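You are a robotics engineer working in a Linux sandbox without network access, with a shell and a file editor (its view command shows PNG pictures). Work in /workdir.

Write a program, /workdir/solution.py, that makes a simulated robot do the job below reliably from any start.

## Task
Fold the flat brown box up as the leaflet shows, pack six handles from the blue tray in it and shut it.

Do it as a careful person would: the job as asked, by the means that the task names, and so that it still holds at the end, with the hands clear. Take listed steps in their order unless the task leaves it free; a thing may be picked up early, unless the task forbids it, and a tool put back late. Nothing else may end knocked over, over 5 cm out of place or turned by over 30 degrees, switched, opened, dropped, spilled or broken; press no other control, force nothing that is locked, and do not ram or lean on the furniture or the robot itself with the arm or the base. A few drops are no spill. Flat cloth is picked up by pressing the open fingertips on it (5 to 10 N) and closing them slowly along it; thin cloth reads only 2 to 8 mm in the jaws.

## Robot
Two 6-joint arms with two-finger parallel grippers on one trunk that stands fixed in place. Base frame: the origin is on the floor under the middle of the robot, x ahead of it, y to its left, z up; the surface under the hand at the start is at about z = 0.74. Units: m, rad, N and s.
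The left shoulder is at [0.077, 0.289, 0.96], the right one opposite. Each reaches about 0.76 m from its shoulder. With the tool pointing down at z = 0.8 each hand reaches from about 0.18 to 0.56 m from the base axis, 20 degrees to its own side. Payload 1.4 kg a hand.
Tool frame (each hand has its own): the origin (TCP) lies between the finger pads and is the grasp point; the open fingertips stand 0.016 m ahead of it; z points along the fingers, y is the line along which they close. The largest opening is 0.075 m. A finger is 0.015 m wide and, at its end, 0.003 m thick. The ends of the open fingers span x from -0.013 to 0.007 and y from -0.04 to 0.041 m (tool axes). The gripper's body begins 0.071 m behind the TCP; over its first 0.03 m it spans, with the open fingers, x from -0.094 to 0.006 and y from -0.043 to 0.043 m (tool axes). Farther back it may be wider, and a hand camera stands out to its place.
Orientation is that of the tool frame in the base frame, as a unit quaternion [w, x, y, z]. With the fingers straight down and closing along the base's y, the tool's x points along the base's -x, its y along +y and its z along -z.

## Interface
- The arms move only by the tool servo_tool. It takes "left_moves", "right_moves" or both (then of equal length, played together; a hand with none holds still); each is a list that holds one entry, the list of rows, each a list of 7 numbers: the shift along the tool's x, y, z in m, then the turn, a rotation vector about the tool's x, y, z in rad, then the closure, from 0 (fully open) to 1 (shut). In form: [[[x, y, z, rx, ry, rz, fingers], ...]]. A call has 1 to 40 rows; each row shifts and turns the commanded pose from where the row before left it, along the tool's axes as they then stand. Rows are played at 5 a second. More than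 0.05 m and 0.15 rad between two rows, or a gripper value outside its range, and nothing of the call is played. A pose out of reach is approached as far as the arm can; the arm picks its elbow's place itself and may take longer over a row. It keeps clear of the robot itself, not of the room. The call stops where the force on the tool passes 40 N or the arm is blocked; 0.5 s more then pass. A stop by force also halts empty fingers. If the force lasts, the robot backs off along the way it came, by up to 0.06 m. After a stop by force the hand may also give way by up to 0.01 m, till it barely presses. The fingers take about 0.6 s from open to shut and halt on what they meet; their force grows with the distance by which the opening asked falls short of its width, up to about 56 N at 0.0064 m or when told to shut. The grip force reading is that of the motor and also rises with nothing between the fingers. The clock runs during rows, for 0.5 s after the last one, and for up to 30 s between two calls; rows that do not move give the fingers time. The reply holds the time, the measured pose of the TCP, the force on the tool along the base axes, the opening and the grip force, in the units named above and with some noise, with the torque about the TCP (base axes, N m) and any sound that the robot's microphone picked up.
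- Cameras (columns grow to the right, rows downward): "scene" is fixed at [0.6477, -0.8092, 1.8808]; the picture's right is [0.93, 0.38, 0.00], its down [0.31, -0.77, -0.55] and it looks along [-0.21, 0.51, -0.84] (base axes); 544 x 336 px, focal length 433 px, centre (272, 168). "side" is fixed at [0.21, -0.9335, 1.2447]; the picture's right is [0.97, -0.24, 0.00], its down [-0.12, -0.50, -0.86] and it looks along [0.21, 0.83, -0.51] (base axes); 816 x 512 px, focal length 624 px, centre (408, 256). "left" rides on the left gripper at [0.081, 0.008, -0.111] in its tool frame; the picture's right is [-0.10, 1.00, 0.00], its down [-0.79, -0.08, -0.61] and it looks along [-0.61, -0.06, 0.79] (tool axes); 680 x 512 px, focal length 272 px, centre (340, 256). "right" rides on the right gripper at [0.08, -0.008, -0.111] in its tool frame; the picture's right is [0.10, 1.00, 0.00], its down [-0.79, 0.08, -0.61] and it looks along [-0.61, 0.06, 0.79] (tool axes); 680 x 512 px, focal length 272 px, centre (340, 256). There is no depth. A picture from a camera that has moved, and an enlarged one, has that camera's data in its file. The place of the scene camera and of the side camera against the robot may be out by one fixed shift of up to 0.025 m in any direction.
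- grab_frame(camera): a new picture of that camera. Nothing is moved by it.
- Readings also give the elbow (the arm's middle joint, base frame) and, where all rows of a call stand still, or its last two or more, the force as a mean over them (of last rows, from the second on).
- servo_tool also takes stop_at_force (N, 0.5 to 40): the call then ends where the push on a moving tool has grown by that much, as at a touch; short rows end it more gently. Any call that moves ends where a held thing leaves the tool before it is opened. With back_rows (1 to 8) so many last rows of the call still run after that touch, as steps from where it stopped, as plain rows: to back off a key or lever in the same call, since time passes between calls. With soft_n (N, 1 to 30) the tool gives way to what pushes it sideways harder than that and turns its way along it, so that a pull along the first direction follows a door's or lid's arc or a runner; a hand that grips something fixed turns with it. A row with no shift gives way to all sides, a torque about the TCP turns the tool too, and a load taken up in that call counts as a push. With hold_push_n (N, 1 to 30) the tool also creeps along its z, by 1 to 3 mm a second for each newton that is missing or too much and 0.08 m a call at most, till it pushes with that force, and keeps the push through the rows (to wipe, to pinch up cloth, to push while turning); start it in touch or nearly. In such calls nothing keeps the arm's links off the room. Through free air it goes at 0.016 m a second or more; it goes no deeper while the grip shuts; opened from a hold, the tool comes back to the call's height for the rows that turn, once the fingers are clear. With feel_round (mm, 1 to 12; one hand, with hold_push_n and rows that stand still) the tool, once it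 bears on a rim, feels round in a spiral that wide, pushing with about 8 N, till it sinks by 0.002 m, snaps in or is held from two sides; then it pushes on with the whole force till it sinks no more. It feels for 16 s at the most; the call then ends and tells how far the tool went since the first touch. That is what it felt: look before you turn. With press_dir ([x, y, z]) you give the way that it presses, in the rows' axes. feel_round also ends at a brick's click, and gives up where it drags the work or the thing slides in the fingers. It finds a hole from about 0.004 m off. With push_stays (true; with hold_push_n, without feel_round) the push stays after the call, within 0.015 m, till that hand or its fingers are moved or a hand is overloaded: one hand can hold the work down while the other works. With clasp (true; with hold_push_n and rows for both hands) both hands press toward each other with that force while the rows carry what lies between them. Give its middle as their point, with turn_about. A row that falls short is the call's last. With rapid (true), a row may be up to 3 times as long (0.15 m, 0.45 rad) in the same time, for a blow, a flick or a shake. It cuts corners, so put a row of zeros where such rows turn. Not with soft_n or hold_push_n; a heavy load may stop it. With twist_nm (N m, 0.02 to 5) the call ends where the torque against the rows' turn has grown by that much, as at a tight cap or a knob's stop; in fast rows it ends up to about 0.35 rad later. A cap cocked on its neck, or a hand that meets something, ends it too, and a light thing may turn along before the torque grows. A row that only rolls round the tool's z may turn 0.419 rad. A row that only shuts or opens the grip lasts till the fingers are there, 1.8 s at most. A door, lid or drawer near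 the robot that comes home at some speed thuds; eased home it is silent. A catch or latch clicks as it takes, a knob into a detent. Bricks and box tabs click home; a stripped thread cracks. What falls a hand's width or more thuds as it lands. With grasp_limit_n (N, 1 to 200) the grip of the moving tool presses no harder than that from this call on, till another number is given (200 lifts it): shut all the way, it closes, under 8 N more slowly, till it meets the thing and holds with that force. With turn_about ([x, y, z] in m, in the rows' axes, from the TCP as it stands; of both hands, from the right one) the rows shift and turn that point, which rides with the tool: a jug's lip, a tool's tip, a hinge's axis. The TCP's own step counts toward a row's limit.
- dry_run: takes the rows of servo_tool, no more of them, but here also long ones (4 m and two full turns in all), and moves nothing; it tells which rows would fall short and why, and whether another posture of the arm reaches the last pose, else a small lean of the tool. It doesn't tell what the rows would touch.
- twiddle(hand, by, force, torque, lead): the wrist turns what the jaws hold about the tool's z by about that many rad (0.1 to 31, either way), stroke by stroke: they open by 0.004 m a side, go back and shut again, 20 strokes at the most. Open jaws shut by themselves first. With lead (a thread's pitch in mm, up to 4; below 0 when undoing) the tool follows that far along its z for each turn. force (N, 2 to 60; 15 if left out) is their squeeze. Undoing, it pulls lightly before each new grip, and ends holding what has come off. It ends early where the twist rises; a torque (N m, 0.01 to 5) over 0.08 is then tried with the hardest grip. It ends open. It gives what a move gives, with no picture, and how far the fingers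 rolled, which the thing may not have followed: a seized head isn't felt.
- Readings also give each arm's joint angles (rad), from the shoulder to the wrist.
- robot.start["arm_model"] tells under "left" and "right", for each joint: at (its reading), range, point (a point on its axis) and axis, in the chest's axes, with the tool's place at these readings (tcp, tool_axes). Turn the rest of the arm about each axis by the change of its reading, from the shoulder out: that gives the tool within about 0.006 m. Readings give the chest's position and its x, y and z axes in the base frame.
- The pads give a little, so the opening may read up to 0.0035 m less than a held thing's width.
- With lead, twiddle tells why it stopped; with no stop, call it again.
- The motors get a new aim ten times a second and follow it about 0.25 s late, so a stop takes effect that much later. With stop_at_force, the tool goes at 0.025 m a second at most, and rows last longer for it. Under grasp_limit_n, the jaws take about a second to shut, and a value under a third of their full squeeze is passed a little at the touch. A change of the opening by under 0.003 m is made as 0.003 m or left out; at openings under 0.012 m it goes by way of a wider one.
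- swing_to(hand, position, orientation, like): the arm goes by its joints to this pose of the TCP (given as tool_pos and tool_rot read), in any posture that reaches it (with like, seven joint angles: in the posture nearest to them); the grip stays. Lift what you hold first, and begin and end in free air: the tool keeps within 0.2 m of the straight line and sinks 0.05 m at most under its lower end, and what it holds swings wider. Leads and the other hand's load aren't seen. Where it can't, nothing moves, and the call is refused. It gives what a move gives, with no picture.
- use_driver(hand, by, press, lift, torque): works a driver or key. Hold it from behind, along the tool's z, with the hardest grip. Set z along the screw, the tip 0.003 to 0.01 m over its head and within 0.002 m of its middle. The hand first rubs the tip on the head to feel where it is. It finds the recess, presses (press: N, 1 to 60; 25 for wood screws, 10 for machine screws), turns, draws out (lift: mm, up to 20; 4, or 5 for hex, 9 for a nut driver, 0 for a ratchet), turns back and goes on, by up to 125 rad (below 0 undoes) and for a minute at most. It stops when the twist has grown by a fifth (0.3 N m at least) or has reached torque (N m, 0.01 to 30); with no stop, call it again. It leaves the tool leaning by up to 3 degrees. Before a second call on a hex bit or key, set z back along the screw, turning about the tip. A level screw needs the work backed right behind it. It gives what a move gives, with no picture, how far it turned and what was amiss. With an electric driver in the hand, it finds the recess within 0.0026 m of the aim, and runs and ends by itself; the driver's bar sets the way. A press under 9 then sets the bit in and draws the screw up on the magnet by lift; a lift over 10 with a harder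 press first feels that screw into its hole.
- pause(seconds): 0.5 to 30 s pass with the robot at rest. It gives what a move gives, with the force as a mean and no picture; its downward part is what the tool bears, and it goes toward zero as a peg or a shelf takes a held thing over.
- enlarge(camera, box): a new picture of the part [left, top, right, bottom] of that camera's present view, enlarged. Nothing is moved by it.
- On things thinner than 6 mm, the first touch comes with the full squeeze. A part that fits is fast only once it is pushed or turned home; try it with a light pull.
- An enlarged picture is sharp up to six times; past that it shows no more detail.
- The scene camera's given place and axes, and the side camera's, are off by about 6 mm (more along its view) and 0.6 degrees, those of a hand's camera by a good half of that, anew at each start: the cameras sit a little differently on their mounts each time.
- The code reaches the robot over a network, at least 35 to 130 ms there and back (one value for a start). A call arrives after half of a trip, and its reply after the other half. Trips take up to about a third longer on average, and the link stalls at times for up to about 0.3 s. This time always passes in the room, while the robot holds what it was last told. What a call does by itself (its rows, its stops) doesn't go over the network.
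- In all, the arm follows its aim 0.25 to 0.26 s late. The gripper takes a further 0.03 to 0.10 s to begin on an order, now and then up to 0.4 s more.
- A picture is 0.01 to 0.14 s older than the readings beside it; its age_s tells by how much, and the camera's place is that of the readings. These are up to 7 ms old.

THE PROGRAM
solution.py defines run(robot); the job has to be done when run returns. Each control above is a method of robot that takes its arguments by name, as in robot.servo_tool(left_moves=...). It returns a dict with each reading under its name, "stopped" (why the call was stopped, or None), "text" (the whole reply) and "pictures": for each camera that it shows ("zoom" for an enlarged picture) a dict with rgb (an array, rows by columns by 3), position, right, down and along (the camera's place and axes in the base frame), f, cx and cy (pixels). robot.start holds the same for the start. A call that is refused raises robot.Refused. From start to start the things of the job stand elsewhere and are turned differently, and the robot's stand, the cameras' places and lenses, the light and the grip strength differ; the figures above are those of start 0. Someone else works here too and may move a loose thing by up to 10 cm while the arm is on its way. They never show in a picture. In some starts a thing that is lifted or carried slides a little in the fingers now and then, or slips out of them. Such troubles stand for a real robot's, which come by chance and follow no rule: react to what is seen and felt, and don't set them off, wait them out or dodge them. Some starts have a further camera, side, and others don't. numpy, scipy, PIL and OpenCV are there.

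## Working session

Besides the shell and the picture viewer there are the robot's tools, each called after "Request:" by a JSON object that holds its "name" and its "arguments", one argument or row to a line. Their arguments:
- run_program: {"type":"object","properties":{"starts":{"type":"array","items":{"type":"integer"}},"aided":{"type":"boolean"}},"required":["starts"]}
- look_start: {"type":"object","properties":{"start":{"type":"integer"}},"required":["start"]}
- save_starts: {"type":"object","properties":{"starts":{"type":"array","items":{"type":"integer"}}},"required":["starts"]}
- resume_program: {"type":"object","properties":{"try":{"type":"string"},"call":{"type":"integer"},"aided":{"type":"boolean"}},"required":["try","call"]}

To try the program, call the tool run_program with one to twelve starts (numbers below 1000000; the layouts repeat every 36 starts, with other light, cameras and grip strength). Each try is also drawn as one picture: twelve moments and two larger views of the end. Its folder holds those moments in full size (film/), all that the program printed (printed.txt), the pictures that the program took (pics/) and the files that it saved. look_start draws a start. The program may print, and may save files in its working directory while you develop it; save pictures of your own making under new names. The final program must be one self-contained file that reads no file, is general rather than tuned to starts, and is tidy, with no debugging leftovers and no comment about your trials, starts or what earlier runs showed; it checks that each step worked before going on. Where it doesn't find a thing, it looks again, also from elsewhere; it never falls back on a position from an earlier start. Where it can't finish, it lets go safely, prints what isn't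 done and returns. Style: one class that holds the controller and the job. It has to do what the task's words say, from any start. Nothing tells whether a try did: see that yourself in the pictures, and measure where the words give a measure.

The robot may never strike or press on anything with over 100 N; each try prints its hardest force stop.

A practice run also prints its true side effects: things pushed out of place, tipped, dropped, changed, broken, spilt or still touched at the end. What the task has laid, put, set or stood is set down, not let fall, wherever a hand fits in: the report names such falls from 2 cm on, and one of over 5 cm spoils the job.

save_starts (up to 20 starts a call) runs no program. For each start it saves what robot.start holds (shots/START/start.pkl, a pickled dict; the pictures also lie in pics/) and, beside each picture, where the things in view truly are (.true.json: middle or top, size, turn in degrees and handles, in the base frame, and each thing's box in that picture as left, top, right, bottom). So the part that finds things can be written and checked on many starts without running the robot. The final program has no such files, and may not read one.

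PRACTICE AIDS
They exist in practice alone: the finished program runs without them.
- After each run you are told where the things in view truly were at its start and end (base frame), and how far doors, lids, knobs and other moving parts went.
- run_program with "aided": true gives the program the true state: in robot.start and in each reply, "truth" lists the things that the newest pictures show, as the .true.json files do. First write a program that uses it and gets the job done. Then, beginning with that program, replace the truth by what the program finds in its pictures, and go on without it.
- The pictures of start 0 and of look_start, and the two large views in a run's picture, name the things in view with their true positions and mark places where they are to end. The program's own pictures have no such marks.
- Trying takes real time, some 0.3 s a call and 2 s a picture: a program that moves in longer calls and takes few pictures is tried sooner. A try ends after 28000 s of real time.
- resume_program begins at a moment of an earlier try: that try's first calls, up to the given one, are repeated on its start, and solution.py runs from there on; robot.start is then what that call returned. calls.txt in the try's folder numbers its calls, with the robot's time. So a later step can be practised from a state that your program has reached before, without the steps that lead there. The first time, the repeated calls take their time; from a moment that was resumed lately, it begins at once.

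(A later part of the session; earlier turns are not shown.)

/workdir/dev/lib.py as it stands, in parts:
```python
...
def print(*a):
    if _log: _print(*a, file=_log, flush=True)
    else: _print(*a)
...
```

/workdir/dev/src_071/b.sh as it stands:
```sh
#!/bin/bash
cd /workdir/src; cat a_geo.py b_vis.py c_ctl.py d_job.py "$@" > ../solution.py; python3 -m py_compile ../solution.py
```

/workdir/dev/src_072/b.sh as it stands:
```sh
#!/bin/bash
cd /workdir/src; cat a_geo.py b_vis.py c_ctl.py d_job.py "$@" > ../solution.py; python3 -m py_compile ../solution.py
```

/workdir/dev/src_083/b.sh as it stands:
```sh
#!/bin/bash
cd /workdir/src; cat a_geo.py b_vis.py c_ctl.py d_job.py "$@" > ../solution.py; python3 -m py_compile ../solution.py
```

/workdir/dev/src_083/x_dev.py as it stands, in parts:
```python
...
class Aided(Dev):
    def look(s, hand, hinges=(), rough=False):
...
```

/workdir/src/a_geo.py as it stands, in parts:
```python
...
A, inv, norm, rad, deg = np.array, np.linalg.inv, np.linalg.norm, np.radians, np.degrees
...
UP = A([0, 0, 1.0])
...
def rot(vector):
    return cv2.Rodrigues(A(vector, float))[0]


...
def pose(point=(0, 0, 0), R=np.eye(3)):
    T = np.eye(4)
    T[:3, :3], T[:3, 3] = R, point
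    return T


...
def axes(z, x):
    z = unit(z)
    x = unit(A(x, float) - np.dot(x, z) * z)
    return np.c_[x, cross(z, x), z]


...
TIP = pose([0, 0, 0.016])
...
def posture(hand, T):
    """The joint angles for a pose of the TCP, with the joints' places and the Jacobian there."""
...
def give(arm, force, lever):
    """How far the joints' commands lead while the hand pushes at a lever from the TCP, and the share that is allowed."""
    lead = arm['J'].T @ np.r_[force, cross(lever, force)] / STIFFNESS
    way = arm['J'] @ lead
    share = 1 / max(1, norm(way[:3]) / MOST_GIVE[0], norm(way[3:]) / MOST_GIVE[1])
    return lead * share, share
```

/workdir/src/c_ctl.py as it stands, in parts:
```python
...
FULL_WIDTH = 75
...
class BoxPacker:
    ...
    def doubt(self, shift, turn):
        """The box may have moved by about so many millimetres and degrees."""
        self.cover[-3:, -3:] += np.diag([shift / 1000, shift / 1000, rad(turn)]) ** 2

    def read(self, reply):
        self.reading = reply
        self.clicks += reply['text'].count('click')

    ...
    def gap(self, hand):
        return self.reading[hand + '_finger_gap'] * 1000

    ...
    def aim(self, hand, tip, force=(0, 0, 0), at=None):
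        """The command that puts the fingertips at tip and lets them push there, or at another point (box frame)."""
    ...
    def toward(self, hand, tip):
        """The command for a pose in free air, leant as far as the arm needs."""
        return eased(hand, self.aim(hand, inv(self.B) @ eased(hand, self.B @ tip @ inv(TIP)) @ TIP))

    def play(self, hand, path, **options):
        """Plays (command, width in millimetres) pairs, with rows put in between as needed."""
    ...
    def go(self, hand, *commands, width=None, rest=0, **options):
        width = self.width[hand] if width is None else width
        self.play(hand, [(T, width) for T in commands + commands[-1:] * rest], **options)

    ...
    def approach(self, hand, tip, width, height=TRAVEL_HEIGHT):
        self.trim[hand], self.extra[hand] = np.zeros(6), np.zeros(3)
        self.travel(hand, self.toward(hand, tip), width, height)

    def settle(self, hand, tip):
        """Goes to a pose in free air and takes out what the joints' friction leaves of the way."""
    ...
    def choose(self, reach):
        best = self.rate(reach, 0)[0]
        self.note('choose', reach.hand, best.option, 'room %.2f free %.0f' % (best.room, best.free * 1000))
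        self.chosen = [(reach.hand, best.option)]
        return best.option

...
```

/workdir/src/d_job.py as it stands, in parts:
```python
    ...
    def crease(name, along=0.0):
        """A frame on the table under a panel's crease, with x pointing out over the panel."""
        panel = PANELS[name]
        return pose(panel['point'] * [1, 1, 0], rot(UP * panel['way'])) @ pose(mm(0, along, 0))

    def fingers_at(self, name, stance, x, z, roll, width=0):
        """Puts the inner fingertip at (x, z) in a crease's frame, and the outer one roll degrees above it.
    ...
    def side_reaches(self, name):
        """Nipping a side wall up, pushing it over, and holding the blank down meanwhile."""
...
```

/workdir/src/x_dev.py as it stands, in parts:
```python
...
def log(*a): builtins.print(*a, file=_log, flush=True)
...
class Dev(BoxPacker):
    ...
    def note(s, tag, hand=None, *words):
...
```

Request:
{"name": "resume_program", "arguments": {
  "try": "096_start4",
  "call": 90,
  "aided": true
}}

```text
start 4: the program ran to its end; ended at 201 s after 14 calls; force stops 0; side effects: none; picture: runs/104_start4/film.png
truly, at the start (base frame, m): flat brown box middle [0.368, -0.062, 0.741], turned 162.0 degrees; handle middle [0.391, 0.211, 0.757], turned -92.0 degrees; flat brown box inside top [0.367, -0.064, 0.743], turned 162.0 degrees; handle middle [0.56, 0.222, 0.757], turned -88.0 degrees; handle middle [0.475, 0.216, 0.757], turned -81.0 degrees; handle middle [0.471, 0.288, 0.757], turned -89.0 degrees; handle middle [0.386, 0.283, 0.757], turned -82.0 degrees; handle middle [0.556, 0.293, 0.757], turned -78.0 degrees; flat brown box right side middle [0.263, -0.028, 0.741], turned to 0.0 degrees (shut 90.0, open 0.0);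 flat brown box right back ear middle [0.232, -0.123, 0.741], turned to 0.0 degrees (shut 90.0, open 0.0); flat brown box right front ear middle [0.294, 0.069, 0.741], turned to -0.0 degrees (shut 90.0, open 0.0); blue tray middle [0.473, 0.252, 0.746], turned -86.0 degrees; flat brown box back wall middle [0.337, -0.158, 0.741], turned to -0.0 degrees (shut 90.0, open 0.0); flat brown box front wall middle [0.399, 0.034, 0.741], turned to -0.0 degrees (shut 90.0, open 0.0); flat brown box wall top middle [0.407, 0.06, 0.741], turned to -0.0 degrees (shut 90.0, open 0.0); flat brown box inner wall middle [0.416, 0.086, 0.741], turned to 0.0 degrees (shut 90.0, open 0.0)
truly, at the end (base frame, m): flat brown box middle [0.388, -0.19, 0.741], turned -175.0 degrees; handle middle [0.391, 0.211, 0.757], turned -92.0 degrees; flat brown box inside top [0.388, -0.192, 0.743], turned -175.0 degrees; handle middle [0.56, 0.222, 0.757], turned -88.0 degrees; handle middle [0.475, 0.216, 0.757], turned -81.0 degrees; handle middle [0.471, 0.288, 0.757], turned -89.0 degrees; handle middle [0.386, 0.283, 0.757], turned -82.0 degrees; handle middle [0.556, 0.293, 0.757], turned -78.0 degrees; flat brown box left side middle [0.498, -0.181, 0.742], turned to 0.1 degrees (shut 90.0, open 0.0); flat brown box front wall middle [0.379, -0.09, 0.742], turned to 0.0 degrees (shut 90.0, open 0.0); flat brown box back wall middle [0.396, -0.291, 0.742], turned to 0.0 degrees (shut 90.0, open 0.0); flat brown box left front ear middle [0.489, -0.079, 0.742], turned to 0.1 degrees (shut 90.0, open 0.0); flat brown box left back ear middle [0.506, -0.281, 0.742], turned to 0.4 degrees (shut 90.0, open 0.0); flat brown box right side middle [0.298, -0.198, 0.765], turned to 81.5 degrees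 (shut 90.0, open 0.0); flat brown box wall top middle [0.377, -0.063, 0.742], turned to 0.0 degrees (shut 90.0, open 0.0); flat brown box inner wall middle [0.375, -0.036, 0.742], turned to -0.0 degrees (shut 90.0, open 0.0)
truly, parts that move: flat brown box right side turns from 90 (shut) to 0 (open) degrees: 0 at the start, 0 to 81.6 on the way, 81.5 at the end; flat brown box right back ear turns from 90 (shut) to 0 (open) degrees: 0 at the start, 0 to 0 on the way, 0 at the end; flat brown box right front ear turns from 90 (shut) to 0 (open) degrees: -0 at the start, -0 to -0 on the way, -0 at the end; flat brown box back wall turns from 90 (shut) to 0 (open) degrees: -0 at the start, -0 to 0.1 on the way, 0 at the end; flat brown box front wall turns from 90 (shut) to 0 (open) degrees: -0 at the start, -0 to -0 on the way, 0 at the end; flat brown box wall top turns from 90 (shut) to 0 (open) degrees: -0 at the start, -0 to -0 on the way, 0 at the end; flat brown box inner wall turns from 90 (shut) to 0 (open) degrees: 0 at the start, 0 to 0 on the way, -0 at the end; flat brown box left side turns from 90 (shut) to 0 (open) degrees: 0.1 at the start, 0.1 to 0.2 on the way, 0.1 at the end
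```

Request:
{"name": "resume_program", "arguments": {
  "try": "096_start10",
  "call": 88,
  "aided": true
}}

```text
start 10: the program ran to its end; ended at 191 s after 14 calls; force stops 0; side effects: none; picture: runs/105_start10/film.png
truly, at the start (base frame, m): flat brown box middle [0.405, -0.232, 0.741], turned 171.0 degrees; handle middle [0.522, 0.062, 0.757], turned 88.0 degrees; flat brown box inside top [0.405, -0.234, 0.743], turned 171.0 degrees; handle middle [0.606, 0.052, 0.757], turned 77.0 degrees; handle middle [0.429, 0.0, 0.757], turned 91.0 degrees; handle middle [0.437, 0.072, 0.757], turned 81.0 degrees; handle middle [0.598, -0.019, 0.757], turned 87.0 degrees; handle middle [0.513, -0.01, 0.757], turned 80.0 degrees; flat brown box right front ear middle [0.311, -0.115, 0.741], turned to -0.0 degrees (shut 90.0, open 0.0); flat brown box right side middle [0.296, -0.216, 0.741], turned to 0.0 degrees (shut 90.0, open 0.0); flat brown box inner wall middle [0.428, -0.079, 0.741], turned to 0.0 degrees (shut 90.0, open 0.0); blue tray middle [0.517, 0.026, 0.746], turned 83.0 degrees; flat brown box front wall middle [0.42, -0.133, 0.741], turned to -0.0 degrees (shut 90.0, open 0.0); flat brown box wall top middle [0.424, -0.106, 0.741], turned to -0.0 degrees (shut 90.0, open 0.0); flat brown box right back ear middle [0.281, -0.315, 0.741], turned to 0.0 degrees (shut 90.0, open 0.0); flat brown box back wall middle [0.39, -0.332, 0.741], turned to -0.0 degrees (shut 90.0, open 0.0)
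truly, at the end (base frame, m): flat brown box middle [0.362, -0.241, 0.741], turned -176.0 degrees; handle middle [0.522, 0.062, 0.757], turned 88.0 degrees; flat brown box inside top [0.362, -0.242, 0.743], turned -176.0 degrees; handle middle [0.606, 0.052, 0.757], turned 77.0 degrees; handle middle [0.429, 0.0, 0.757], turned 91.0 degrees; handle middle [0.437, 0.072, 0.757], turned 81.0 degrees; handle middle [0.598, -0.019, 0.757], turned 87.0 degrees; handle middle [0.513, -0.01, 0.757], turned 80.0 degrees; flat brown box left side middle [0.472, -0.232, 0.744], turned to 5.7 degrees (shut 90.0, open 0.0); flat brown box front wall middle [0.354, -0.14, 0.742], turned to 0.2 degrees (shut 90.0, open 0.0); flat brown box back wall middle [0.369, -0.341, 0.742], turned to 0.0 degrees (shut 90.0, open 0.0); flat brown box left front ear middle [0.464, -0.13, 0.744], turned to 0.5 degrees (shut 90.0, open 0.0); flat brown box left back ear middle [0.479, -0.332, 0.744], turned to 0.1 degrees (shut 90.0, open 0.0); flat brown box right side middle [0.272, -0.247, 0.765], turned to 81.3 degrees (shut 90.0, open 0.0); flat brown box wall top middle [0.352, -0.113, 0.742], turned to 0.0 degrees (shut 90.0, open 0.0); flat brown box inner wall middle [0.35, -0.086, 0.742], turned to -0.0 degrees (shut 90.0, open 0.0)
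truly, parts that move: flat brown box right front ear turns from 90 (shut) to 0 (open) degrees: -0 at the start, -0 to -0 on the way, -0 at the end; flat brown box right side turns from 90 (shut) to 0 (open) degrees: 0 at the start, 0 to 81.4 on the way, 81.3 at the end; flat brown box inner wall turns from 90 (shut) to 0 (open) degrees: 0 at the start, 0 to 0 on the way, -0 at the end; flat brown box front wall turns from 90 (shut) to 0 (open) degrees: -0 at the start, -0 to 0.3 on the way, 0.2 at the end; flat brown box wall top turns from 90 (shut) to 0 (open) degrees: -0 at the start, -0 to -0 on the way, 0 at the end; flat brown box right back ear turns from 90 (shut) to 0 (open) degrees: 0 at the start, 0 to 0 on the way, 0 at the end; flat brown box back wall turns from 90 (shut) to 0 (open) degrees: -0 at the start, -0 to 0.1 on the way, 0 at the end; flat brown box left side turns from 90 (shut) to 0 (open) degrees: 0.1 at the start, 0.1 to 5.7 on the way, 5.7 at the end
```

```bash
cd /workdir; for r in 104 105; do for f in runs/${r}_*/log.txt; do echo $f; cat $f | cut -c1-200; done; done
```

```text
runs/104_start4/log.txt
   choose right (0, 1, 0) room 0.38 free 47
hover   r #94 [67 -0 11|141 -0 8] F -0 0 1 gap 74.6 g 0 
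st      r #97 far side [64 -2 -2|139 -2 -6] F 3 -0 18 gap 74.3 g 0 box 388 -190 5 t0 ns=82
st      r #99 far side [65 -2 -2|132 -2 -5] F 5 0 19 gap 67.0 g 16 box 388 -190 5 t0 
st      r #101 [63 -0 -1|113 0 25] F 1 -1 12 gap 56.6 g 0 box 389 -190 5 t0 
off     r #104 nipped [14 -0 46|86 -0 61] F 2 -0 -0 gap 74.5 g 0 box 388 -190 5 t0 
runs/105_start10/log.txt
   choose right (0, 1, 0) room 0.49 free 47
hover   r #92 [66 -0 11|141 -0 8] F -1 0 1 gap 75.0 g 0 
st      r #95 far side [65 -3 -1|140 -3 -4] F 2 1 19 gap 74.7 g 0 box 363 -240 4 t0 ns=81
st      r #97 far side [64 -3 -1|130 -3 -4] F 5 -0 19 gap 66.7 g 15 box 363 -240 4 t0 
st      r #99 [65 -3 -0|115 -3 26] F -0 0 13 gap 56.8 g 0 box 363 -241 4 t0 fs=6
off     r #102 nipped [15 1 47|88 2 63] F 2 1 -1 gap 74.7 g 0 box 362 -241 4 t0 
```

```bash
cd /workdir; cat > src/e16.py <<'EOF'
class X(Dev):
    def ro(self, *w):
        T = self.tip('right'); log('   roll %.2f' % deg(np.arcsin(T[2, 1] * np.sign(T[0, 1]))), 'lean %.2f' % deg(np.arcsin(T[2, 0])), 'z %.1f' % (T[2, 3] * 1000), 'tq', np.round(self.reading['right_torque'], 2), 'gap %.1f' % self.gap('right'), *w)
    def nip_side(self, name, reach):
        def press(width, roll, force=19.5, share=0):
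            tip, at, _ = self.fingers_at(name, stance, -20, 2.8, roll, width)
            return self.aim('right', tip, self.crease(name)[:3, :3] @ [-force / 14, 0, -force], at + (tip[:3, 3] - at) * share)
        stance, hover = self.choose(reach), lambda z: self.fingers_at(name, stance, -20, z, -2.2, FULL_WIDTH)[0]
        self.approach('right', hover(40), FULL_WIDTH)
        self.look('right')
        self.settle('right', hover(12)); self.ro('hover')
        self.go('right', *[self.aim('right', hover(z)) for z in (9, 6, 3, 0, -3, -5)], *[press(FULL_WIDTH, -2.2, force, 0.8) for force in (7, 13, 19.5)], rest=1)
        self.ro(0.8)
        for share in (1.2, 1.6, 2.0, 2.4, 1.6):
            self.go('right', press(FULL_WIDTH, -2.2, 19.5, share), rest=1); self.ro(share)
        self.go('right', press(68, -2.2, 19.5, 1.4), width=56, rest=1, grasp_limit_n=17)
        self.note('st', 'right', name); self.ro()
        self.go('right', *[press(68 - roll / 5, roll) for roll in (-2, 0, 2, 4.5, 8, 12, 16, 20, 25, 29)]); self.note('st', 'right')
        self.play('right', [(press(70, roll, force), 70) for roll, force in ((26, 17), (14, 12), (6, 6))])
        aslant = self.fingers_at(name, stance, -75, 50, 12, FULL_WIDTH)[0]
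        self.go('right', *[self.toward('right', tip) for tip in (hover(20), hover(40), aslant)], width=FULL_WIDTH, rest=1)
        self.doubt(3, 1.5)
        self.look('right', [name])
        self.note('off', 'right', 'nipped')
@guard
def run(robot):
    d = X(robot); d.shots = ('st',); d.size = 0.2; d.cam = 'scene'
    d.nip_side('far side', d.side_reaches('far side')[0])
EOF
bash src/b.sh x_dev.py e16.py
```

```text
(no output)
```

Request:
{"name": "resume_program", "arguments": {
  "try": "096_start4",
  "call": 90,
  "aided": true
}}

```text
start 4: the program ran to its end; ended at 207 s after 19 calls; force stops 0; side effects: none; picture: runs/106_start4/film.png
truly, at the start (base frame, m): flat brown box middle [0.368, -0.062, 0.741], turned 162.0 degrees; handle middle [0.391, 0.211, 0.757], turned -92.0 degrees; flat brown box inside top [0.367, -0.064, 0.743], turned 162.0 degrees; handle middle [0.56, 0.222, 0.757], turned -88.0 degrees; handle middle [0.475, 0.216, 0.757], turned -81.0 degrees; handle middle [0.471, 0.288, 0.757], turned -89.0 degrees; handle middle [0.386, 0.283, 0.757], turned -82.0 degrees; handle middle [0.556, 0.293, 0.757], turned -78.0 degrees; flat brown box right side middle [0.263, -0.028, 0.741], turned to 0.0 degrees (shut 90.0, open 0.0); flat brown box right back ear middle [0.232, -0.123, 0.741], turned to 0.0 degrees (shut 90.0, open 0.0); flat brown box right front ear middle [0.294, 0.069, 0.741], turned to -0.0 degrees (shut 90.0, open 0.0); blue tray middle [0.473, 0.252, 0.746], turned -86.0 degrees; flat brown box back wall middle [0.337, -0.158, 0.741], turned to -0.0 degrees (shut 90.0, open 0.0); flat brown box front wall middle [0.399, 0.034, 0.741], turned to -0.0 degrees (shut 90.0, open 0.0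); flat brown box wall top middle [0.407, 0.06, 0.741], turned to -0.0 degrees (shut 90.0, open 0.0); flat brown box inner wall middle [0.416, 0.086, 0.741], turned to 0.0 degrees (shut 90.0, open 0.0)
truly, at the end (base frame, m): flat brown box middle [0.383, -0.191, 0.741], turned -175.0 degrees; handle middle [0.391, 0.211, 0.757], turned -92.0 degrees; flat brown box inside top [0.383, -0.193, 0.743], turned -175.0 degrees; handle middle [0.56, 0.222, 0.757], turned -88.0 degrees; handle middle [0.475, 0.216, 0.757], turned -81.0 degrees; handle middle [0.471, 0.288, 0.757], turned -89.0 degrees; handle middle [0.386, 0.283, 0.757], turned -82.0 degrees; handle middle [0.556, 0.293, 0.757], turned -78.0 degrees; flat brown box left side middle [0.493, -0.182, 0.745], turned to 8.1 degrees (shut 90.0, open 0.0); flat brown box front wall middle [0.374, -0.091, 0.742], turned to 0.0 degrees (shut 90.0, open 0.0); flat brown box left front ear middle [0.484, -0.08, 0.745], turned to 0.1 degrees (shut 90.0, open 0.0); flat brown box back wall middle [0.392, -0.292, 0.742], turned to 0.0 degrees (shut 90.0, open 0.0); flat brown box left back ear middle [0.501, -0.282, 0.745], turned to 0.4 degrees (shut 90.0, open 0.0); flat brown box right side middle [0.293, -0.199, 0.765], turned to 81.4 degrees (shut 90.0, open 0.0); flat brown box wall top middle [0.372, -0.064, 0.742], turned to 0.0 degrees (shut 90.0, open 0.0); flat brown box inner wall middle [0.37, -0.037, 0.742], turned to -0.0 degrees (shut 90.0, open 0.0)
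truly, parts that move: flat brown box right side turns from 90 (shut) to 0 (open) degrees: 0 at the start, 0 to 81.6 on the way, 81.4 at the end; flat brown box right back ear turns from 90 (shut) to 0 (open) degrees: 0 at the start, 0 to 0 on the way, 0 at the end; flat brown box right front ear turns from 90 (shut) to 0 (open) degrees: -0 at the start, -0 to -0 on the way, -0 at the end; flat brown box back wall turns from 90 (shut) to 0 (open) degrees: -0 at the start, -0 to 0.1 on the way, 0 at the end; flat brown box front wall turns from 90 (shut) to 0 (open) degrees: -0 at the start, -0 to -0 on the way, 0 at the end; flat brown box wall top turns from 90 (shut) to 0 (open) degrees: -0 at the start, -0 to -0 on the way, 0 at the end; flat brown box inner wall turns from 90 (shut) to 0 (open) degrees: 0 at the start, 0 to 0 on the way, -0 at the end; flat brown box left side turns from 90 (shut) to 0 (open) degrees: 0.1 at the start, 0.1 to 8.1 on the way, 8.1 at the end
```

```bash
cd /workdir; for r in 106; do for f in runs/${r}_*/log.txt; do echo $f; cat $f | cut -c1-200; done; done
```

```text
runs/106_start4/log.txt
   choose right (0, 1, 0) room 0.38 free 47
   roll -2.30 lean 0.24 z 9.1 tq [-0.04  0.01  0.  ] gap 74.6 hover
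   roll -2.57 lean -0.32 z -4.1 tq [-0.05  0.55  0.03] gap 74.3 0.8
   roll -2.80 lean -0.06 z -4.0 tq [-0.02  0.54  0.06] gap 74.2 1.2
   roll -3.27 lean 0.11 z -5.1 tq [-0.02  0.52  0.  ] gap 74.2 1.6
   roll -3.27 lean 0.27 z -4.5 tq [-0.04  0.46  0.04] gap 74.2 2.0
   roll -3.74 lean 0.28 z -3.9 tq [ 0.   -0.32 -0.02] gap 74.6 2.4
   roll -3.74 lean 0.28 z -4.4 tq [-0.01 -0.28 -0.09] gap 74.6 1.6
st      r #104 far side [61 -2 -2|127 -2 -7] F 4 1 17 gap 66.0 g 14 box 385 -191 5 t0 ns=82
   roll -3.72 lean 0.44 z -4.5 tq [-0.14  0.24 -0.18] gap 66.0
st      r #106 [63 -1 -1|112 -1 25] F 2 -1 10 gap 55.8 g 0 box 384 -191 5 t0 fs=8
off     r #109 nipped [18 0 48|91 0 64] F 1 -0 0 gap 74.6 g 0 box 383 -191 5 t0 
```

```bash
cd /workdir; sed -n 205,220p src/a_geo.py; cat > src/e16.py <<'EOF'
class X(Dev):
    def ro(self, *w):
        T = self.tip('right'); log('   roll %.2f' % deg(np.arcsin(T[2, 1] * np.sign(T[0, 1]))), 'lean %.2f' % deg(np.arcsin(T[2, 0])), 'z %.1f' % (T[2, 3] * 1000), 'tq', np.round(self.reading['right_torque'], 2), 'gap %.1f' % self.gap('right'), *w)
    def nip_side(self, name, reach):
        R0 = -3.8
        def press(width, roll, force=19.5, share=0):
            tip, at, _ = self.fingers_at(name, stance, -20, 2.8, roll, width)
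            return self.aim('right', tip, self.crease(name)[:3, :3] @ [-force / 14, 0, -force], at + (tip[:3, 3] - at) * share)
        stance, hover = self.choose(reach), lambda z: self.fingers_at(name, stance, -20, z, R0, FULL_WIDTH)[0]
        self.approach('right', hover(40), FULL_WIDTH)
        self.look('right')
        self.settle('right', hover(12)); self.ro('hover')
        self.go('right', *[self.aim('right', hover(z)) for z in (9, 6, 3, 0, -3, -5)], *[press(FULL_WIDTH, R0, force, 0.8) for force in (7, 13, 19.5)], rest=1)
        self.ro(0.8)
        self.go('right', press(68, R0, 19.5, 0.8), width=54, rest=1, grasp_limit_n=17)
        self.note('st', 'right', name); self.ro()
        for roll in (3, 8, 14, 21, 28):
            self.go('right', press(68 - roll / 5, roll, 19.5 + roll / 5)); self.note('st', 'right'); self.ro()
        self.play('right', [(press(70, roll, force), 70) for roll, force in ((26, 17), (14, 12), (6, 6))])
        aslant = self.fingers_at(name, stance, -75, 50, 12, FULL_WIDTH)[0]
        self.go('right', *[self.toward('right', tip) for tip in (hover(20), hover(40), aslant)], width=FULL_WIDTH, rest=1)
        self.doubt(3, 1.5)
        self.look('right', [name])
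        self.note('off', 'right', 'nipped')
@guard
def run(robot):
    d = X(robot); d.shots = ('st',); d.size = 0.2; d.cam = 'scene'
    d.nip_side('far side', d.side_reaches('far side')[0])
EOF
bash src/b.sh x_dev.py e16.py
```

```text
    plate = norm(np.maximum(beyond, 0), axis=-1) + np.minimum(beyond.max(-1), 0) - hand[..., 3]
    post = np.hypot(norm(hand[..., :2] - POST[:2], axis=-1), np.maximum(hand[..., 2] - POST[2], 0)) - POST[3] - hand[..., 3]
    return float(min(plate.min(), post.min()))


def give(arm, force, lever):
    """How far the joints' commands lead while the hand pushes at a lever from the TCP, and the share that is allowed."""
    lead = arm['J'].T @ np.r_[force, cross(lever, force)] / STIFFNESS
    way = arm['J'] @ lead
    share = 1 / max(1, norm(way[:3]) / MOST_GIVE[0], norm(way[3:]) / MOST_GIVE[1])
    return lead * share, share
```

Request:
{"name": "resume_program", "arguments": {
  "try": "096_start4",
  "call": 90,
  "aided": true
}}

```text
start 4: the program ran to its end; ended at 204 s after 21 calls; force stops 0; side effects: none; picture: runs/107_start4/film.png
truly, at the start (base frame, m): flat brown box middle [0.368, -0.062, 0.741], turned 162.0 degrees; handle middle [0.391, 0.211, 0.757], turned -92.0 degrees; flat brown box inside top [0.367, -0.064, 0.743], turned 162.0 degrees; handle middle [0.56, 0.222, 0.757], turned -88.0 degrees; handle middle [0.475, 0.216, 0.757], turned -81.0 degrees; handle middle [0.471, 0.288, 0.757], turned -89.0 degrees; handle middle [0.386, 0.283, 0.757], turned -82.0 degrees; handle middle [0.556, 0.293, 0.757], turned -78.0 degrees; flat brown box right side middle [0.263, -0.028, 0.741], turned to 0.0 degrees (shut 90.0, open 0.0); flat brown box right back ear middle [0.232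, -0.123, 0.741], turned to 0.0 degrees (shut 90.0, open 0.0); flat brown box right front ear middle [0.294, 0.069, 0.741], turned to -0.0 degrees (shut 90.0, open 0.0); blue tray middle [0.473, 0.252, 0.746], turned -86.0 degrees; flat brown box back wall middle [0.337, -0.158, 0.741], turned to -0.0 degrees (shut 90.0, open 0.0); flat brown box front wall middle [0.399, 0.034, 0.741], turned to -0.0 degrees (shut 90.0, open 0.0); flat brown box wall top middle [0.407, 0.06, 0.741], turned to -0.0 degrees (shut 90.0, open 0.0); flat brown box inner wall middle [0.416, 0.086, 0.741], turned to 0.0 degrees (shut 90.0, open 0.0)
truly, at the end (base frame, m): flat brown box middle [0.382, -0.192, 0.741], turned -175.0 degrees; handle middle [0.391, 0.211, 0.757], turned -92.0 degrees; flat brown box inside top [0.382, -0.193, 0.743], turned -175.0 degrees; handle middle [0.56, 0.222, 0.757], turned -88.0 degrees; handle middle [0.475, 0.216, 0.757], turned -81.0 degrees; handle middle [0.471, 0.288, 0.757], turned -89.0 degrees; handle middle [0.386, 0.283, 0.757], turned -82.0 degrees; handle middle [0.556, 0.293, 0.757], turned -78.0 degrees; flat brown box left side middle [0.492, -0.182, 0.744], turned to 6.2 degrees (shut 90.0, open 0.0); flat brown box front wall middle [0.373, -0.091, 0.742], turned to 0.1 degrees (shut 90.0, open 0.0); flat brown box left front ear middle [0.483, -0.08, 0.744], turned to 0.1 degrees (shut 90.0, open 0.0); flat brown box back wall middle [0.39, -0.292, 0.742], turned to 0.0 degrees (shut 90.0, open 0.0); flat brown box left back ear middle [0.5, -0.282, 0.744], turned to 0.4 degrees (shut 90.0, open 0.0); flat brown box right side middle [0.292, -0.199, 0.765], turned to 81.3 degrees (shut 90.0, open 0.0); flat brown box wall top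 middle [0.37, -0.064, 0.742], turned to 0.0 degrees (shut 90.0, open 0.0); flat brown box inner wall middle [0.368, -0.037, 0.742], turned to -0.0 degrees (shut 90.0, open 0.0)
truly, parts that move: flat brown box right side turns from 90 (shut) to 0 (open) degrees: 0 at the start, 0 to 81.6 on the way, 81.3 at the end; flat brown box right back ear turns from 90 (shut) to 0 (open) degrees: 0 at the start, 0 to 0 on the way, 0 at the end; flat brown box right front ear turns from 90 (shut) to 0 (open) degrees: -0 at the start, -0 to -0 on the way, -0 at the end; flat brown box back wall turns from 90 (shut) to 0 (open) degrees: -0 at the start, -0 to 0.1 on the way, 0 at the end; flat brown box front wall turns from 90 (shut) to 0 (open) degrees: -0 at the start, -0 to 0.1 on the way, 0.1 at the end; flat brown box wall top turns from 90 (shut) to 0 (open) degrees: -0 at the start, -0 to -0 on the way, 0 at the end; flat brown box inner wall turns from 90 (shut) to 0 (open) degrees: 0 at the start, 0 to 0 on the way, -0 at the end; flat brown box left side turns from 90 (shut) to 0 (open) degrees: 0.1 at the start, 0.1 to 22.6 on the way, 6.2 at the end
```

Request:
{"name": "resume_program", "arguments": {
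  "try": "096_start10",
  "call": 88,
  "aided": true
}}

```text
start 10: the program ran to its end; ended at 193 s after 20 calls; force stops 0; side effects: none; picture: runs/108_start10/film.png
truly, at the start (base frame, m): flat brown box middle [0.405, -0.232, 0.741], turned 171.0 degrees; handle middle [0.522, 0.062, 0.757], turned 88.0 degrees; flat brown box inside top [0.405, -0.234, 0.743], turned 171.0 degrees; handle middle [0.606, 0.052, 0.757], turned 77.0 degrees; handle middle [0.429, 0.0, 0.757], turned 91.0 degrees; handle middle [0.437, 0.072, 0.757], turned 81.0 degrees; handle middle [0.598, -0.019, 0.757], turned 87.0 degrees; handle middle [0.513, -0.01, 0.757], turned 80.0 degrees; flat brown box right front ear middle [0.311, -0.115, 0.741], turned to -0.0 degrees (shut 90.0, open 0.0); flat brown box right side middle [0.296, -0.216, 0.741], turned to 0.0 degrees (shut 90.0, open 0.0); flat brown box inner wall middle [0.428, -0.079, 0.741], turned to 0.0 degrees (shut 90.0, open 0.0); blue tray middle [0.517, 0.026, 0.746], turned 83.0 degrees; flat brown box front wall middle [0.42, -0.133, 0.741], turned to -0.0 degrees (shut 90.0, open 0.0); flat brown box wall top middle [0.424, -0.106, 0.741], turned to -0.0 degrees (shut 90.0, open 0.0); flat brown box right back ear middle [0.281, -0.315, 0.741], turned to 0.0 degrees (shut 90.0, open 0.0); flat brown box back wall middle [0.39, -0.332, 0.741], turned to -0.0 degrees (shut 90.0, open 0.0)
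truly, at the end (base frame, m): flat brown box middle [0.362, -0.241, 0.741], turned -176.0 degrees; handle middle [0.522, 0.062, 0.757], turned 88.0 degrees; flat brown box inside top [0.362, -0.242, 0.743], turned -176.0 degrees; handle middle [0.606, 0.052, 0.757], turned 77.0 degrees; handle middle [0.429, 0.0, 0.757], turned 91.0 degrees; handle middle [0.437, 0.072, 0.757], turned 81.0 degrees; handle middle [0.598, -0.019, 0.757], turned 87.0 degrees; handle middle [0.513, -0.01, 0.757], turned 80.0 degrees; flat brown box left side middle [0.472, -0.232, 0.743], turned to 4.6 degrees (shut 90.0, open 0.0); flat brown box front wall middle [0.354, -0.14, 0.742], turned to 0.1 degrees (shut 90.0, open 0.0); flat brown box back wall middle [0.369, -0.341, 0.741], turned to 0.0 degrees (shut 90.0, open 0.0); flat brown box left front ear middle [0.464, -0.13, 0.744], turned to 0.5 degrees (shut 90.0, open 0.0); flat brown box left back ear middle [0.479, -0.332, 0.743], turned to 0.1 degrees (shut 90.0, open 0.0); flat brown box right side middle [0.272, -0.247, 0.765], turned to 81.3 degrees (shut 90.0, open 0.0); flat brown box wall top middle [0.352, -0.113, 0.742], turned to 0.0 degrees (shut 90.0, open 0.0); flat brown box inner wall middle [0.35, -0.086, 0.742], turned to -0.0 degrees (shut 90.0, open 0.0)
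truly, parts that move: flat brown box right front ear turns from 90 (shut) to 0 (open) degrees: -0 at the start, -0 to -0 on the way, -0 at the end; flat brown box right side turns from 90 (shut) to 0 (open) degrees: 0 at the start, 0 to 81.4 on the way, 81.3 at the end; flat brown box inner wall turns from 90 (shut) to 0 (open) degrees: 0 at the start, 0 to 0 on the way, -0 at the end; flat brown box front wall turns from 90 (shut) to 0 (open) degrees: -0 at the start, -0 to 0.2 on the way, 0.1 at the end; flat brown box wall top turns from 90 (shut) to 0 (open) degrees: -0 at the start, -0 to -0 on the way, 0 at the end; flat brown box right back ear turns from 90 (shut) to 0 (open) degrees: 0 at the start, 0 to 0 on the way, 0 at the end; flat brown box back wall turns from 90 (shut) to 0 (open) degrees: -0 at the start, -0 to 0.1 on the way, 0 at the end; flat brown box left side turns from 90 (shut) to 0 (open) degrees: 0.1 at the start, 0.1 to 15.9 on the way, 4.6 at the end
```

```bash
cd /workdir; for r in 107 108; do for f in runs/${r}_*/log.txt; do echo $f; cat $f | cut -c1-200; done; done
```

```text
runs/107_start4/log.txt
   choose right (0, 1, 0) room 0.38 free 47
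   roll -3.88 lean -0.14 z 8.6 tq [-0.03  0.04 -0.04] gap 74.6 hover
   roll -3.82 lean -0.53 z -4.3 tq [ 0.04 -0.76 -0.09] gap 74.3 0.8
st      r #98 far side [69 -2 -2|133 -2 -6] F 5 1 19 gap 64.4 g 15 box 389 -190 5 t0 ns=82
   roll -3.55 lean -0.30 z -4.2 tq [-0.11  0.39  0.06] gap 64.4
st      r #100 [68 0 -2|132 0 1] F 3 -0 19 gap 64.0 g 15 box 389 -190 5 t0 fs=10
   roll 3.26 lean 0.04 z -0.6 tq [0.01 0.62 0.01] gap 64.0
st      r #102 [65 0 -3|128 1 6] F 3 -1 20 gap 63.4 g 15 box 389 -190 5 t0 fs=16
   roll 7.82 lean 0.15 z 1.3 tq [0.06 0.69 0.03] gap 63.4
st      r #104 [72 -1 -2|126 -1 12] F 1 0 14 gap 56.5 g 5 box 388 -190 5 t0 fs=22
   roll 14.62 lean -0.27 z 5.0 tq [-0.03  0.35  0.03] gap 56.5
st      r #106 [72 0 -2|121 -0 17] F 5 1 9 gap 52.6 g 0 box 385 -191 5 t0 fs=6
   roll 21.44 lean 0.16 z 7.9 tq [ 0.01  0.14 -0.09] gap 52.6
st      r #108 [70 -0 -1|116 -0 23] F 4 1 8 gap 52.6 g 0 box 383 -192 5 t0 
   roll 28.06 lean -0.37 z 11.1 tq [0.06 0.07 0.02] gap 52.6
off     r #111 nipped [18 1 46|91 1 63] F 3 -0 -1 gap 75.0 g 0 box 382 -192 5 t0 
runs/108_start10/log.txt
   choose right (0, 1, 0) room 0.49 free 47
   roll -3.64 lean -0.29 z 10.7 tq [ 0.02  0.04 -0.01] gap 75.0 hover
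   roll -3.67 lean -0.61 z -2.1 tq [ 0.07 -0.84 -0.07] gap 74.7 0.8
st      r #95 far side [71 -2 -0|134 -2 -4] F 2 1 19 gap 62.9 g 1 box 365 -240 4 t0 ns=81
   roll -3.34 lean -0.63 z -2.2 tq [0.01 0.34 0.  ] gap 62.9
st      r #97 [71 -2 -0|133 -2 4] F 4 0 18 gap 61.7 g 13 box 365 -240 4 t0 fs=9
   roll 3.62 lean -0.81 z 1.6 tq [-0.06  0.66  0.18] gap 61.7
st      r #99 [69 -2 -1|130 -2 8] F 3 0 19 gap 61.4 g 13 box 365 -240 4 t0 fs=16
   roll 8.16 lean -0.88 z 3.8 tq [-0.09  0.59  0.07] gap 61.4
st      r #101 [70 -3 -1|124 -3 12] F 3 -2 17 gap 55.5 g 0 box 363 -240 4 t0 fs=5
   roll 13.94 lean -0.90 z 5.5 tq [-0.06  0.3  -0.04] gap 55.5
st      r #103 [72 -3 -0|123 -3 20] F 4 0 11 gap 55.5 g 0 box 363 -240 4 t0 
   roll 21.46 lean -0.90 z 10.0 tq [-0.03  0.2   0.02] gap 55.5
st      r #105 [71 -1 0|120 -1 26] F 4 -0 10 gap 55.3 g 0 box 363 -240 4 t0 
   roll 27.97 lean -0.97 z 13.0 tq [-0.02  0.18  0.05] gap 55.3
off     r #108 nipped [16 -0 48|89 0 64] F 1 -0 0 gap 75.0 g 0 box 362 -241 4 t0 
```

```bash
cd /workdir; grep -n -B2 -A1 "MOST_GIVE" src/a_geo.py | head -20; python3 - <<'EOF'
import sys; sys.path.insert(0,'/workdir')
import re
exec(open('/workdir/src/a_geo.py').read()); exec(open('/workdir/src/b_vis.py').read())
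for k,x in ((1,0.388+0.0665),(-1,0.388-0.0665),(1,0.42+0.0665)):
  for roll in (-2,8,14,21,28):
    R = rot([0,-k*rad(roll),0]) @ axes(-UP,[0,k,0])
    tip = pose(A([x,-0.19,0.743])+rot([0,-k*rad(roll),0])@A([k*0.033,0,0]), R); T = tip@inv(TIP)
    arm = posture('right',T)
    out=[]
    for fx in (-1.4,1.5,4):
      f=A([k*fx,0,-19.5]); lead,share=give(arm,f,A([x,-0.19,0.743])-T[:3,3]); way=arm['J']@lead/share
      out.append('%.2f (%.0f mm %.2f rad)'%(share,norm(way[:3])*1000,norm(way[3:])))
    print(k,x,roll,*out)
EOF
```

```text
90-LEAST_SLACK = 0.016  # nearer to full stretch, the readings no longer tell where the hand is
91-STIFFNESS = A([80, 80, 80, 10, 10, 10.0])
92:MOST_GIVE = (0.1, 0.26)  # a command that lies much farther from the tool (m, rad) counts as a blocked arm
93-TIP = pose([0, 0, 0.016])
--
212-    lead = arm['J'].T @ np.r_[force, cross(lever, force)] / STIFFNESS
213-    way = arm['J'] @ lead
214:    share = 1 / max(1, norm(way[:3]) / MOST_GIVE[0], norm(way[3:]) / MOST_GIVE[1])
215-    return lead * share, share
1 0.4545 -2 1.00 (66 mm 0.15 rad) 1.00 (54 mm 0.10 rad) 1.00 (52 mm 0.12 rad)
1 0.4545 8 1.00 (83 mm 0.23 rad) 1.00 (61 mm 0.15 rad) 1.00 (48 mm 0.11 rad)
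1 0.4545 14 0.93 (97 mm 0.28 rad) 1.00 (72 mm 0.19 rad) 1.00 (53 mm 0.13 rad)
1 0.4545 21 0.76 (114 mm 0.34 rad) 1.00 (87 mm 0.25 rad) 1.00 (65 mm 0.18 rad)
1 0.4545 28 0.65 (130 mm 0.40 rad) 0.84 (103 mm 0.31 rad) 1.00 (80 mm 0.24 rad)
-1 0.3215 -2 1.00 (36 mm 0.13 rad) 1.00 (57 mm 0.21 rad) 0.93 (76 mm 0.28 rad)
-1 0.3215 8 1.00 (26 mm 0.07 rad) 1.00 (39 mm 0.13 rad) 1.00 (57 mm 0.20 rad)
-1 0.3215 14 1.00 (29 mm 0.07 rad) 1.00 (32 mm 0.09 rad) 1.00 (46 mm 0.16 rad)
-1 0.3215 21 1.00 (41 mm 0.11 rad) 1.00 (32 mm 0.06 rad) 1.00 (37 mm 0.10 rad)
-1 0.3215 28 1.00 (56 mm 0.17 rad) 1.00 (42 mm 0.09 rad) 1.00 (37 mm 0.07 rad)
1 0.4865 -2 1.00 (73 mm 0.16 rad) 1.00 (61 mm 0.10 rad) 1.00 (58 mm 0.12 rad)
1 0.4865 8 1.00 (90 mm 0.24 rad) 1.00 (69 mm 0.16 rad) 1.00 (55 mm 0.11 rad)
1 0.4865 14 0.90 (103 mm 0.29 rad) 1.00 (79 mm 0.20 rad) 1.00 (60 mm 0.14 rad)
1 0.4865 21 0.74 (120 mm 0.35 rad) 1.00 (94 mm 0.26 rad) 1.00 (72 mm 0.19 rad)
1 0.4865 28 0.63 (137 mm 0.41 rad) 0.81 (110 mm 0.32 rad) 1.00 (87 mm 0.25 rad)
```

```bash
cd /workdir; cat > src/e16.py <<'EOF'
class X(Dev):
    def ro(self, *w):
        T = self.tip('right'); log('   roll %.2f' % deg(np.arcsin(T[2, 1] * np.sign(T[0, 1]))), 'lean %.2f' % deg(np.arcsin(T[2, 0])), 'z %.1f' % (T[2, 3] * 1000), 'tq', np.round(self.reading['right_torque'], 2), 'gap %.1f' % self.gap('right'), *w)
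    def nip_side(self, name, reach):
        R0 = -3.4
        def press(width, roll, force=19.5, share=0):
            tip, at, _ = self.fingers_at(name, stance, -20, 2.8, roll, width)
            return self.aim('right', tip, self.crease(name)[:3, :3] @ [force * (max(roll, 0) / 115 - 0.07), 0, -force], at + (tip[:3, 3] - at) * share)
        stance, hover = self.choose(reach), lambda z: self.fingers_at(name, stance, -20, z, R0, FULL_WIDTH)[0]
        self.approach('right', hover(40), FULL_WIDTH)
        self.look('right')
        self.settle('right', hover(12)); self.ro('hover')
        self.go('right', *[self.aim('right', hover(z)) for z in (9, 6, 3, 0, -3, -5)], *[press(FULL_WIDTH, R0, force, 0.8) for force in (7, 13, 19.5)], rest=1)
        self.ro(0.8)
        self.go('right', press(68, R0, 19.5, 0.6), width=54, rest=1, grasp_limit_n=15)
        self.note('st', 'right', name); self.ro()
        self.go('right', *[press(68 - roll / 8, roll) for roll in (1, 6, 12, 19, 25, 29)]); self.note('st', 'right'); self.ro()
        self.play('right', [(press(70, roll, force), 70) for roll, force in ((26, 17), (14, 12), (6, 6))])
        aslant = self.fingers_at(name, stance, -75, 50, 12, FULL_WIDTH)[0]
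        self.go('right', *[self.toward('right', tip) for tip in (hover(20), hover(40), aslant)], width=FULL_WIDTH, rest=1)
        self.doubt(3, 1.5)
        self.look('right', [name])
        self.note('off', 'right', 'nipped')
@guard
def run(robot):
    d = X(robot); d.shots = ('st',); d.size = 0.2; d.cam = 'scene'
    d.nip_side('far side', d.side_reaches('far side')[0])
EOF
bash src/b.sh x_dev.py e16.py
```

```text
(no output)
```

Request:
{"name": "resume_program", "arguments": {
  "try": "096_start4",
  "call": 90,
  "aided": true
}}

```text
start 4: the program ran to its end; ended at 201 s after 13 calls; force stops 0; side effects: none; picture: runs/109_start4/film.png
truly, at the start (base frame, m): flat brown box middle [0.368, -0.062, 0.741], turned 162.0 degrees; handle middle [0.391, 0.211, 0.757], turned -92.0 degrees; flat brown box inside top [0.367, -0.064, 0.743], turned 162.0 degrees; handle middle [0.56, 0.222, 0.757], turned -88.0 degrees; handle middle [0.475, 0.216, 0.757], turned -81.0 degrees; handle middle [0.471, 0.288, 0.757], turned -89.0 degrees; handle middle [0.386, 0.283, 0.757], turned -82.0 degrees; handle middle [0.556, 0.293, 0.757], turned -78.0 degrees; flat brown box right side middle [0.263, -0.028, 0.741], turned to 0.0 degrees (shut 90.0, open 0.0); flat brown box right back ear middle [0.232, -0.123, 0.741], turned to 0.0 degrees (shut 90.0, open 0.0); flat brown box right front ear middle [0.294, 0.069, 0.741], turned to -0.0 degrees (shut 90.0, open 0.0); blue tray middle [0.473, 0.252, 0.746], turned -86.0 degrees; flat brown box back wall middle [0.337, -0.158, 0.741], turned to -0.0 degrees (shut 90.0, open 0.0); flat brown box front wall middle [0.399, 0.034, 0.741], turned to -0.0 degrees (shut 90.0, open 0.0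); flat brown box wall top middle [0.407, 0.06, 0.741], turned to -0.0 degrees (shut 90.0, open 0.0); flat brown box inner wall middle [0.416, 0.086, 0.741], turned to 0.0 degrees (shut 90.0, open 0.0)
truly, at the end (base frame, m): flat brown box middle [0.389, -0.19, 0.742], turned -175.0 degrees; handle middle [0.391, 0.211, 0.757], turned -92.0 degrees; flat brown box inside top [0.389, -0.192, 0.743], turned -175.0 degrees; handle middle [0.56, 0.222, 0.757], turned -88.0 degrees; handle middle [0.475, 0.216, 0.757], turned -81.0 degrees; handle middle [0.471, 0.288, 0.757], turned -89.0 degrees; handle middle [0.386, 0.283, 0.757], turned -82.0 degrees; handle middle [0.556, 0.293, 0.757], turned -78.0 degrees; flat brown box left side middle [0.498, -0.181, 0.747], turned to 12.8 degrees (shut 90.0, open 0.0); flat brown box front wall middle [0.381, -0.09, 0.742], turned to -0.0 degrees (shut 90.0, open 0.0); flat brown box back wall middle [0.397, -0.291, 0.742], turned to 0.1 degrees (shut 90.0, open 0.0); flat brown box left front ear middle [0.49, -0.079, 0.747], turned to 0.1 degrees (shut 90.0, open 0.0); flat brown box left back ear middle [0.506, -0.281, 0.747], turned to 0.4 degrees (shut 90.0, open 0.0); flat brown box right side middle [0.299, -0.198, 0.765], turned to 81.5 degrees (shut 90.0, open 0.0); flat brown box wall top middle [0.378, -0.062, 0.742], turned to 0.0 degrees (shut 90.0, open 0.0); flat brown box inner wall middle [0.376, -0.036, 0.742], turned to 0.0 degrees (shut 90.0, open 0.0)
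truly, parts that move: flat brown box right side turns from 90 (shut) to 0 (open) degrees: 0 at the start, 0 to 81.6 on the way, 81.5 at the end; flat brown box right back ear turns from 90 (shut) to 0 (open) degrees: 0 at the start, 0 to 0 on the way, 0 at the end; flat brown box right front ear turns from 90 (shut) to 0 (open) degrees: -0 at the start, -0 to -0 on the way, -0 at the end; flat brown box back wall turns from 90 (shut) to 0 (open) degrees: -0 at the start, -0 to 0.1 on the way, 0.1 at the end; flat brown box front wall turns from 90 (shut) to 0 (open) degrees: -0 at the start, -0 to -0 on the way, -0 at the end; flat brown box wall top turns from 90 (shut) to 0 (open) degrees: -0 at the start, -0 to -0 on the way, 0 at the end; flat brown box inner wall turns from 90 (shut) to 0 (open) degrees: 0 at the start, 0 to 0 on the way, 0 at the end; flat brown box left side turns from 90 (shut) to 0 (open) degrees: 0.1 at the start, 0.1 to 12.8 on the way, 12.8 at the end
```

Request:
{"name": "resume_program", "arguments": {
  "try": "096_start10",
  "call": 88,
  "aided": true
}}

```text
start 10: the program ran to its end; ended at 192 s after 14 calls; force stops 0; side effects: none; picture: runs/110_start10/film.png
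truly, at the start (base frame, m): flat brown box middle [0.405, -0.232, 0.741], turned 171.0 degrees; handle middle [0.522, 0.062, 0.757], turned 88.0 degrees; flat brown box inside top [0.405, -0.234, 0.743], turned 171.0 degrees; handle middle [0.606, 0.052, 0.757], turned 77.0 degrees; handle middle [0.429, 0.0, 0.757], turned 91.0 degrees; handle middle [0.437, 0.072, 0.757], turned 81.0 degrees; handle middle [0.598, -0.019, 0.757], turned 87.0 degrees; handle middle [0.513, -0.01, 0.757], turned 80.0 degrees; flat brown box right front ear middle [0.311, -0.115, 0.741], turned to -0.0 degrees (shut 90.0, open 0.0); flat brown box right side middle [0.296, -0.216, 0.741], turned to 0.0 degrees (shut 90.0, open 0.0); flat brown box inner wall middle [0.428, -0.079, 0.741], turned to 0.0 degrees (shut 90.0, open 0.0); blue tray middle [0.517, 0.026, 0.746], turned 83.0 degrees; flat brown box front wall middle [0.42, -0.133, 0.741], turned to -0.0 degrees (shut 90.0, open 0.0); flat brown box wall top middle [0.424, -0.106, 0.741], turned to -0.0 degrees (shut 90.0, open 0.0); flat brown box right back ear middle [0.281, -0.315, 0.741], turned to 0.0 degrees (shut 90.0, open 0.0); flat brown box back wall middle [0.39, -0.332, 0.741], turned to -0.0 degrees (shut 90.0, open 0.0)
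truly, at the end (base frame, m): flat brown box middle [0.365, -0.24, 0.741], turned -176.0 degrees; handle middle [0.522, 0.062, 0.757], turned 88.0 degrees; flat brown box inside top [0.365, -0.242, 0.743], turned -176.0 degrees; handle middle [0.606, 0.052, 0.757], turned 77.0 degrees; handle middle [0.429, 0.0, 0.757], turned 91.0 degrees; handle middle [0.437, 0.072, 0.757], turned 81.0 degrees; handle middle [0.598, -0.019, 0.757], turned 87.0 degrees; handle middle [0.513, -0.01, 0.757], turned 80.0 degrees; flat brown box left side middle [0.476, -0.232, 0.744], turned to 6.0 degrees (shut 90.0, open 0.0); flat brown box front wall middle [0.358, -0.14, 0.742], turned to 0.1 degrees (shut 90.0, open 0.0); flat brown box back wall middle [0.373, -0.341, 0.742], turned to 0.1 degrees (shut 90.0, open 0.0); flat brown box left front ear middle [0.468, -0.13, 0.744], turned to 0.5 degrees (shut 90.0, open 0.0); flat brown box left back ear middle [0.483, -0.332, 0.744], turned to 0.1 degrees (shut 90.0, open 0.0); flat brown box right side middle [0.275, -0.247, 0.765], turned to 81.3 degrees (shut 90.0, open 0.0); flat brown box wall top middle [0.356, -0.113, 0.742], turned to 0.0 degrees (shut 90.0, open 0.0); flat brown box inner wall middle [0.354, -0.086, 0.742], turned to -0.0 degrees (shut 90.0, open 0.0)
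truly, parts that move: flat brown box right front ear turns from 90 (shut) to 0 (open) degrees: -0 at the start, -0 to -0 on the way, -0 at the end; flat brown box right side turns from 90 (shut) to 0 (open) degrees: 0 at the start, 0 to 81.4 on the way, 81.3 at the end; flat brown box inner wall turns from 90 (shut) to 0 (open) degrees: 0 at the start, 0 to 0 on the way, -0 at the end; flat brown box front wall turns from 90 (shut) to 0 (open) degrees: -0 at the start, -0 to 0.2 on the way, 0.1 at the end; flat brown box wall top turns from 90 (shut) to 0 (open) degrees: -0 at the start, -0 to -0 on the way, 0 at the end; flat brown box right back ear turns from 90 (shut) to 0 (open) degrees: 0 at the start, 0 to 0 on the way, 0 at the end; flat brown box back wall turns from 90 (shut) to 0 (open) degrees: -0 at the start, -0 to 0.1 on the way, 0.1 at the end; flat brown box left side turns from 90 (shut) to 0 (open) degrees: 0.1 at the start, 0.1 to 6 on the way, 6 at the end
```

```bash
cd /workdir; for r in 109 110; do for f in runs/${r}_*/log.txt; do echo $f; cat $f | cut -c1-200; done; done
```

```text
runs/109_start4/log.txt
   choose right (0, 1, 0) room 0.38 free 47
   roll -3.09 lean 0.01 z 9.6 tq [-0.01  0.04  0.  ] gap 74.6 hover
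   roll -3.36 lean -0.54 z -4.6 tq [-0.01 -0.23 -0.09] gap 74.6 0.8
st      r #98 far side [68 0 -2|133 0 -6] F 4 1 19 gap 65.5 g 12 box 389 -190 5 t0 ns=82
   roll -3.25 lean -0.30 z -4.2 tq [0.02 0.54 0.08] gap 65.5
st      r #100 [68 -1 -2|115 -1 24] F -1 -0 16 gap 54.0 g 0 box 390 -190 5 t0 fs=13
   roll 28.47 lean -0.14 z 11.3 tq [ 0.09  0.33 -0.06] gap 54.0
off     r #103 nipped [14 0 47|87 1 62] F 1 0 -0 gap 74.9 g 0 box 389 -190 5 t0 
runs/110_start10/log.txt
   choose right (0, 1, 0) room 0.49 free 47
   roll -3.41 lean -0.01 z 8.9 tq [-0.03  0.02  0.  ] gap 75.0 hover
   roll -3.11 lean -0.51 z -2.4 tq [ 0.01 -0.29 -0.06] gap 74.7 0.8
st      r #97 far side [69 -1 -1|134 -1 -4] F 1 -0 20 gap 65.5 g 14 box 365 -240 4 t0 ns=81
   roll -3.35 lean -0.57 z -2.5 tq [0.08 0.17 0.05] gap 65.5
st      r #99 [69 -2 0|117 -2 26] F -3 -0 16 gap 55.1 g 0 box 366 -240 4 t0 fs=6
   roll 28.52 lean -1.20 z 13.2 tq [-0.02  0.28  0.07] gap 55.1
off     r #102 nipped [12 1 46|86 2 62] F 2 -1 -1 gap 75.0 g 0 box 365 -240 4 t0 
```

```bash
cd /workdir; python3 - <<'EOF'
s=open('src/e16.py').read()
s=s.replace("[force * (max(roll, 0) / 115 - 0.07), 0, -force]","[-force / 14, 0, -force]").replace("grasp_limit_n=15","grasp_limit_n=17").replace("width=54","width=56")
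s=s.replace("""        self.go('right', *[press(68 - roll / 8, roll) for roll in (1, 6, 12, 19, 25, 29)]); self.note('st', 'right'); self.ro()
        self.play('right', [(press(70, roll, force), 70) for roll, force in ((26, 17), (14, 12), (6, 6))])""","""        for roll in (0, 3, 6, 9):
            self.go('right', press(68, roll)); self.note('st', 'right')
        self.play('right', [(press(70, roll, force), 72) for roll, force in ((8, 17), (7, 12), (6, 6))])""")
open('src/e16.py','w').write(s)
EOF
bash src/b.sh x_dev.py e16.py
```

```text
(no output)
```

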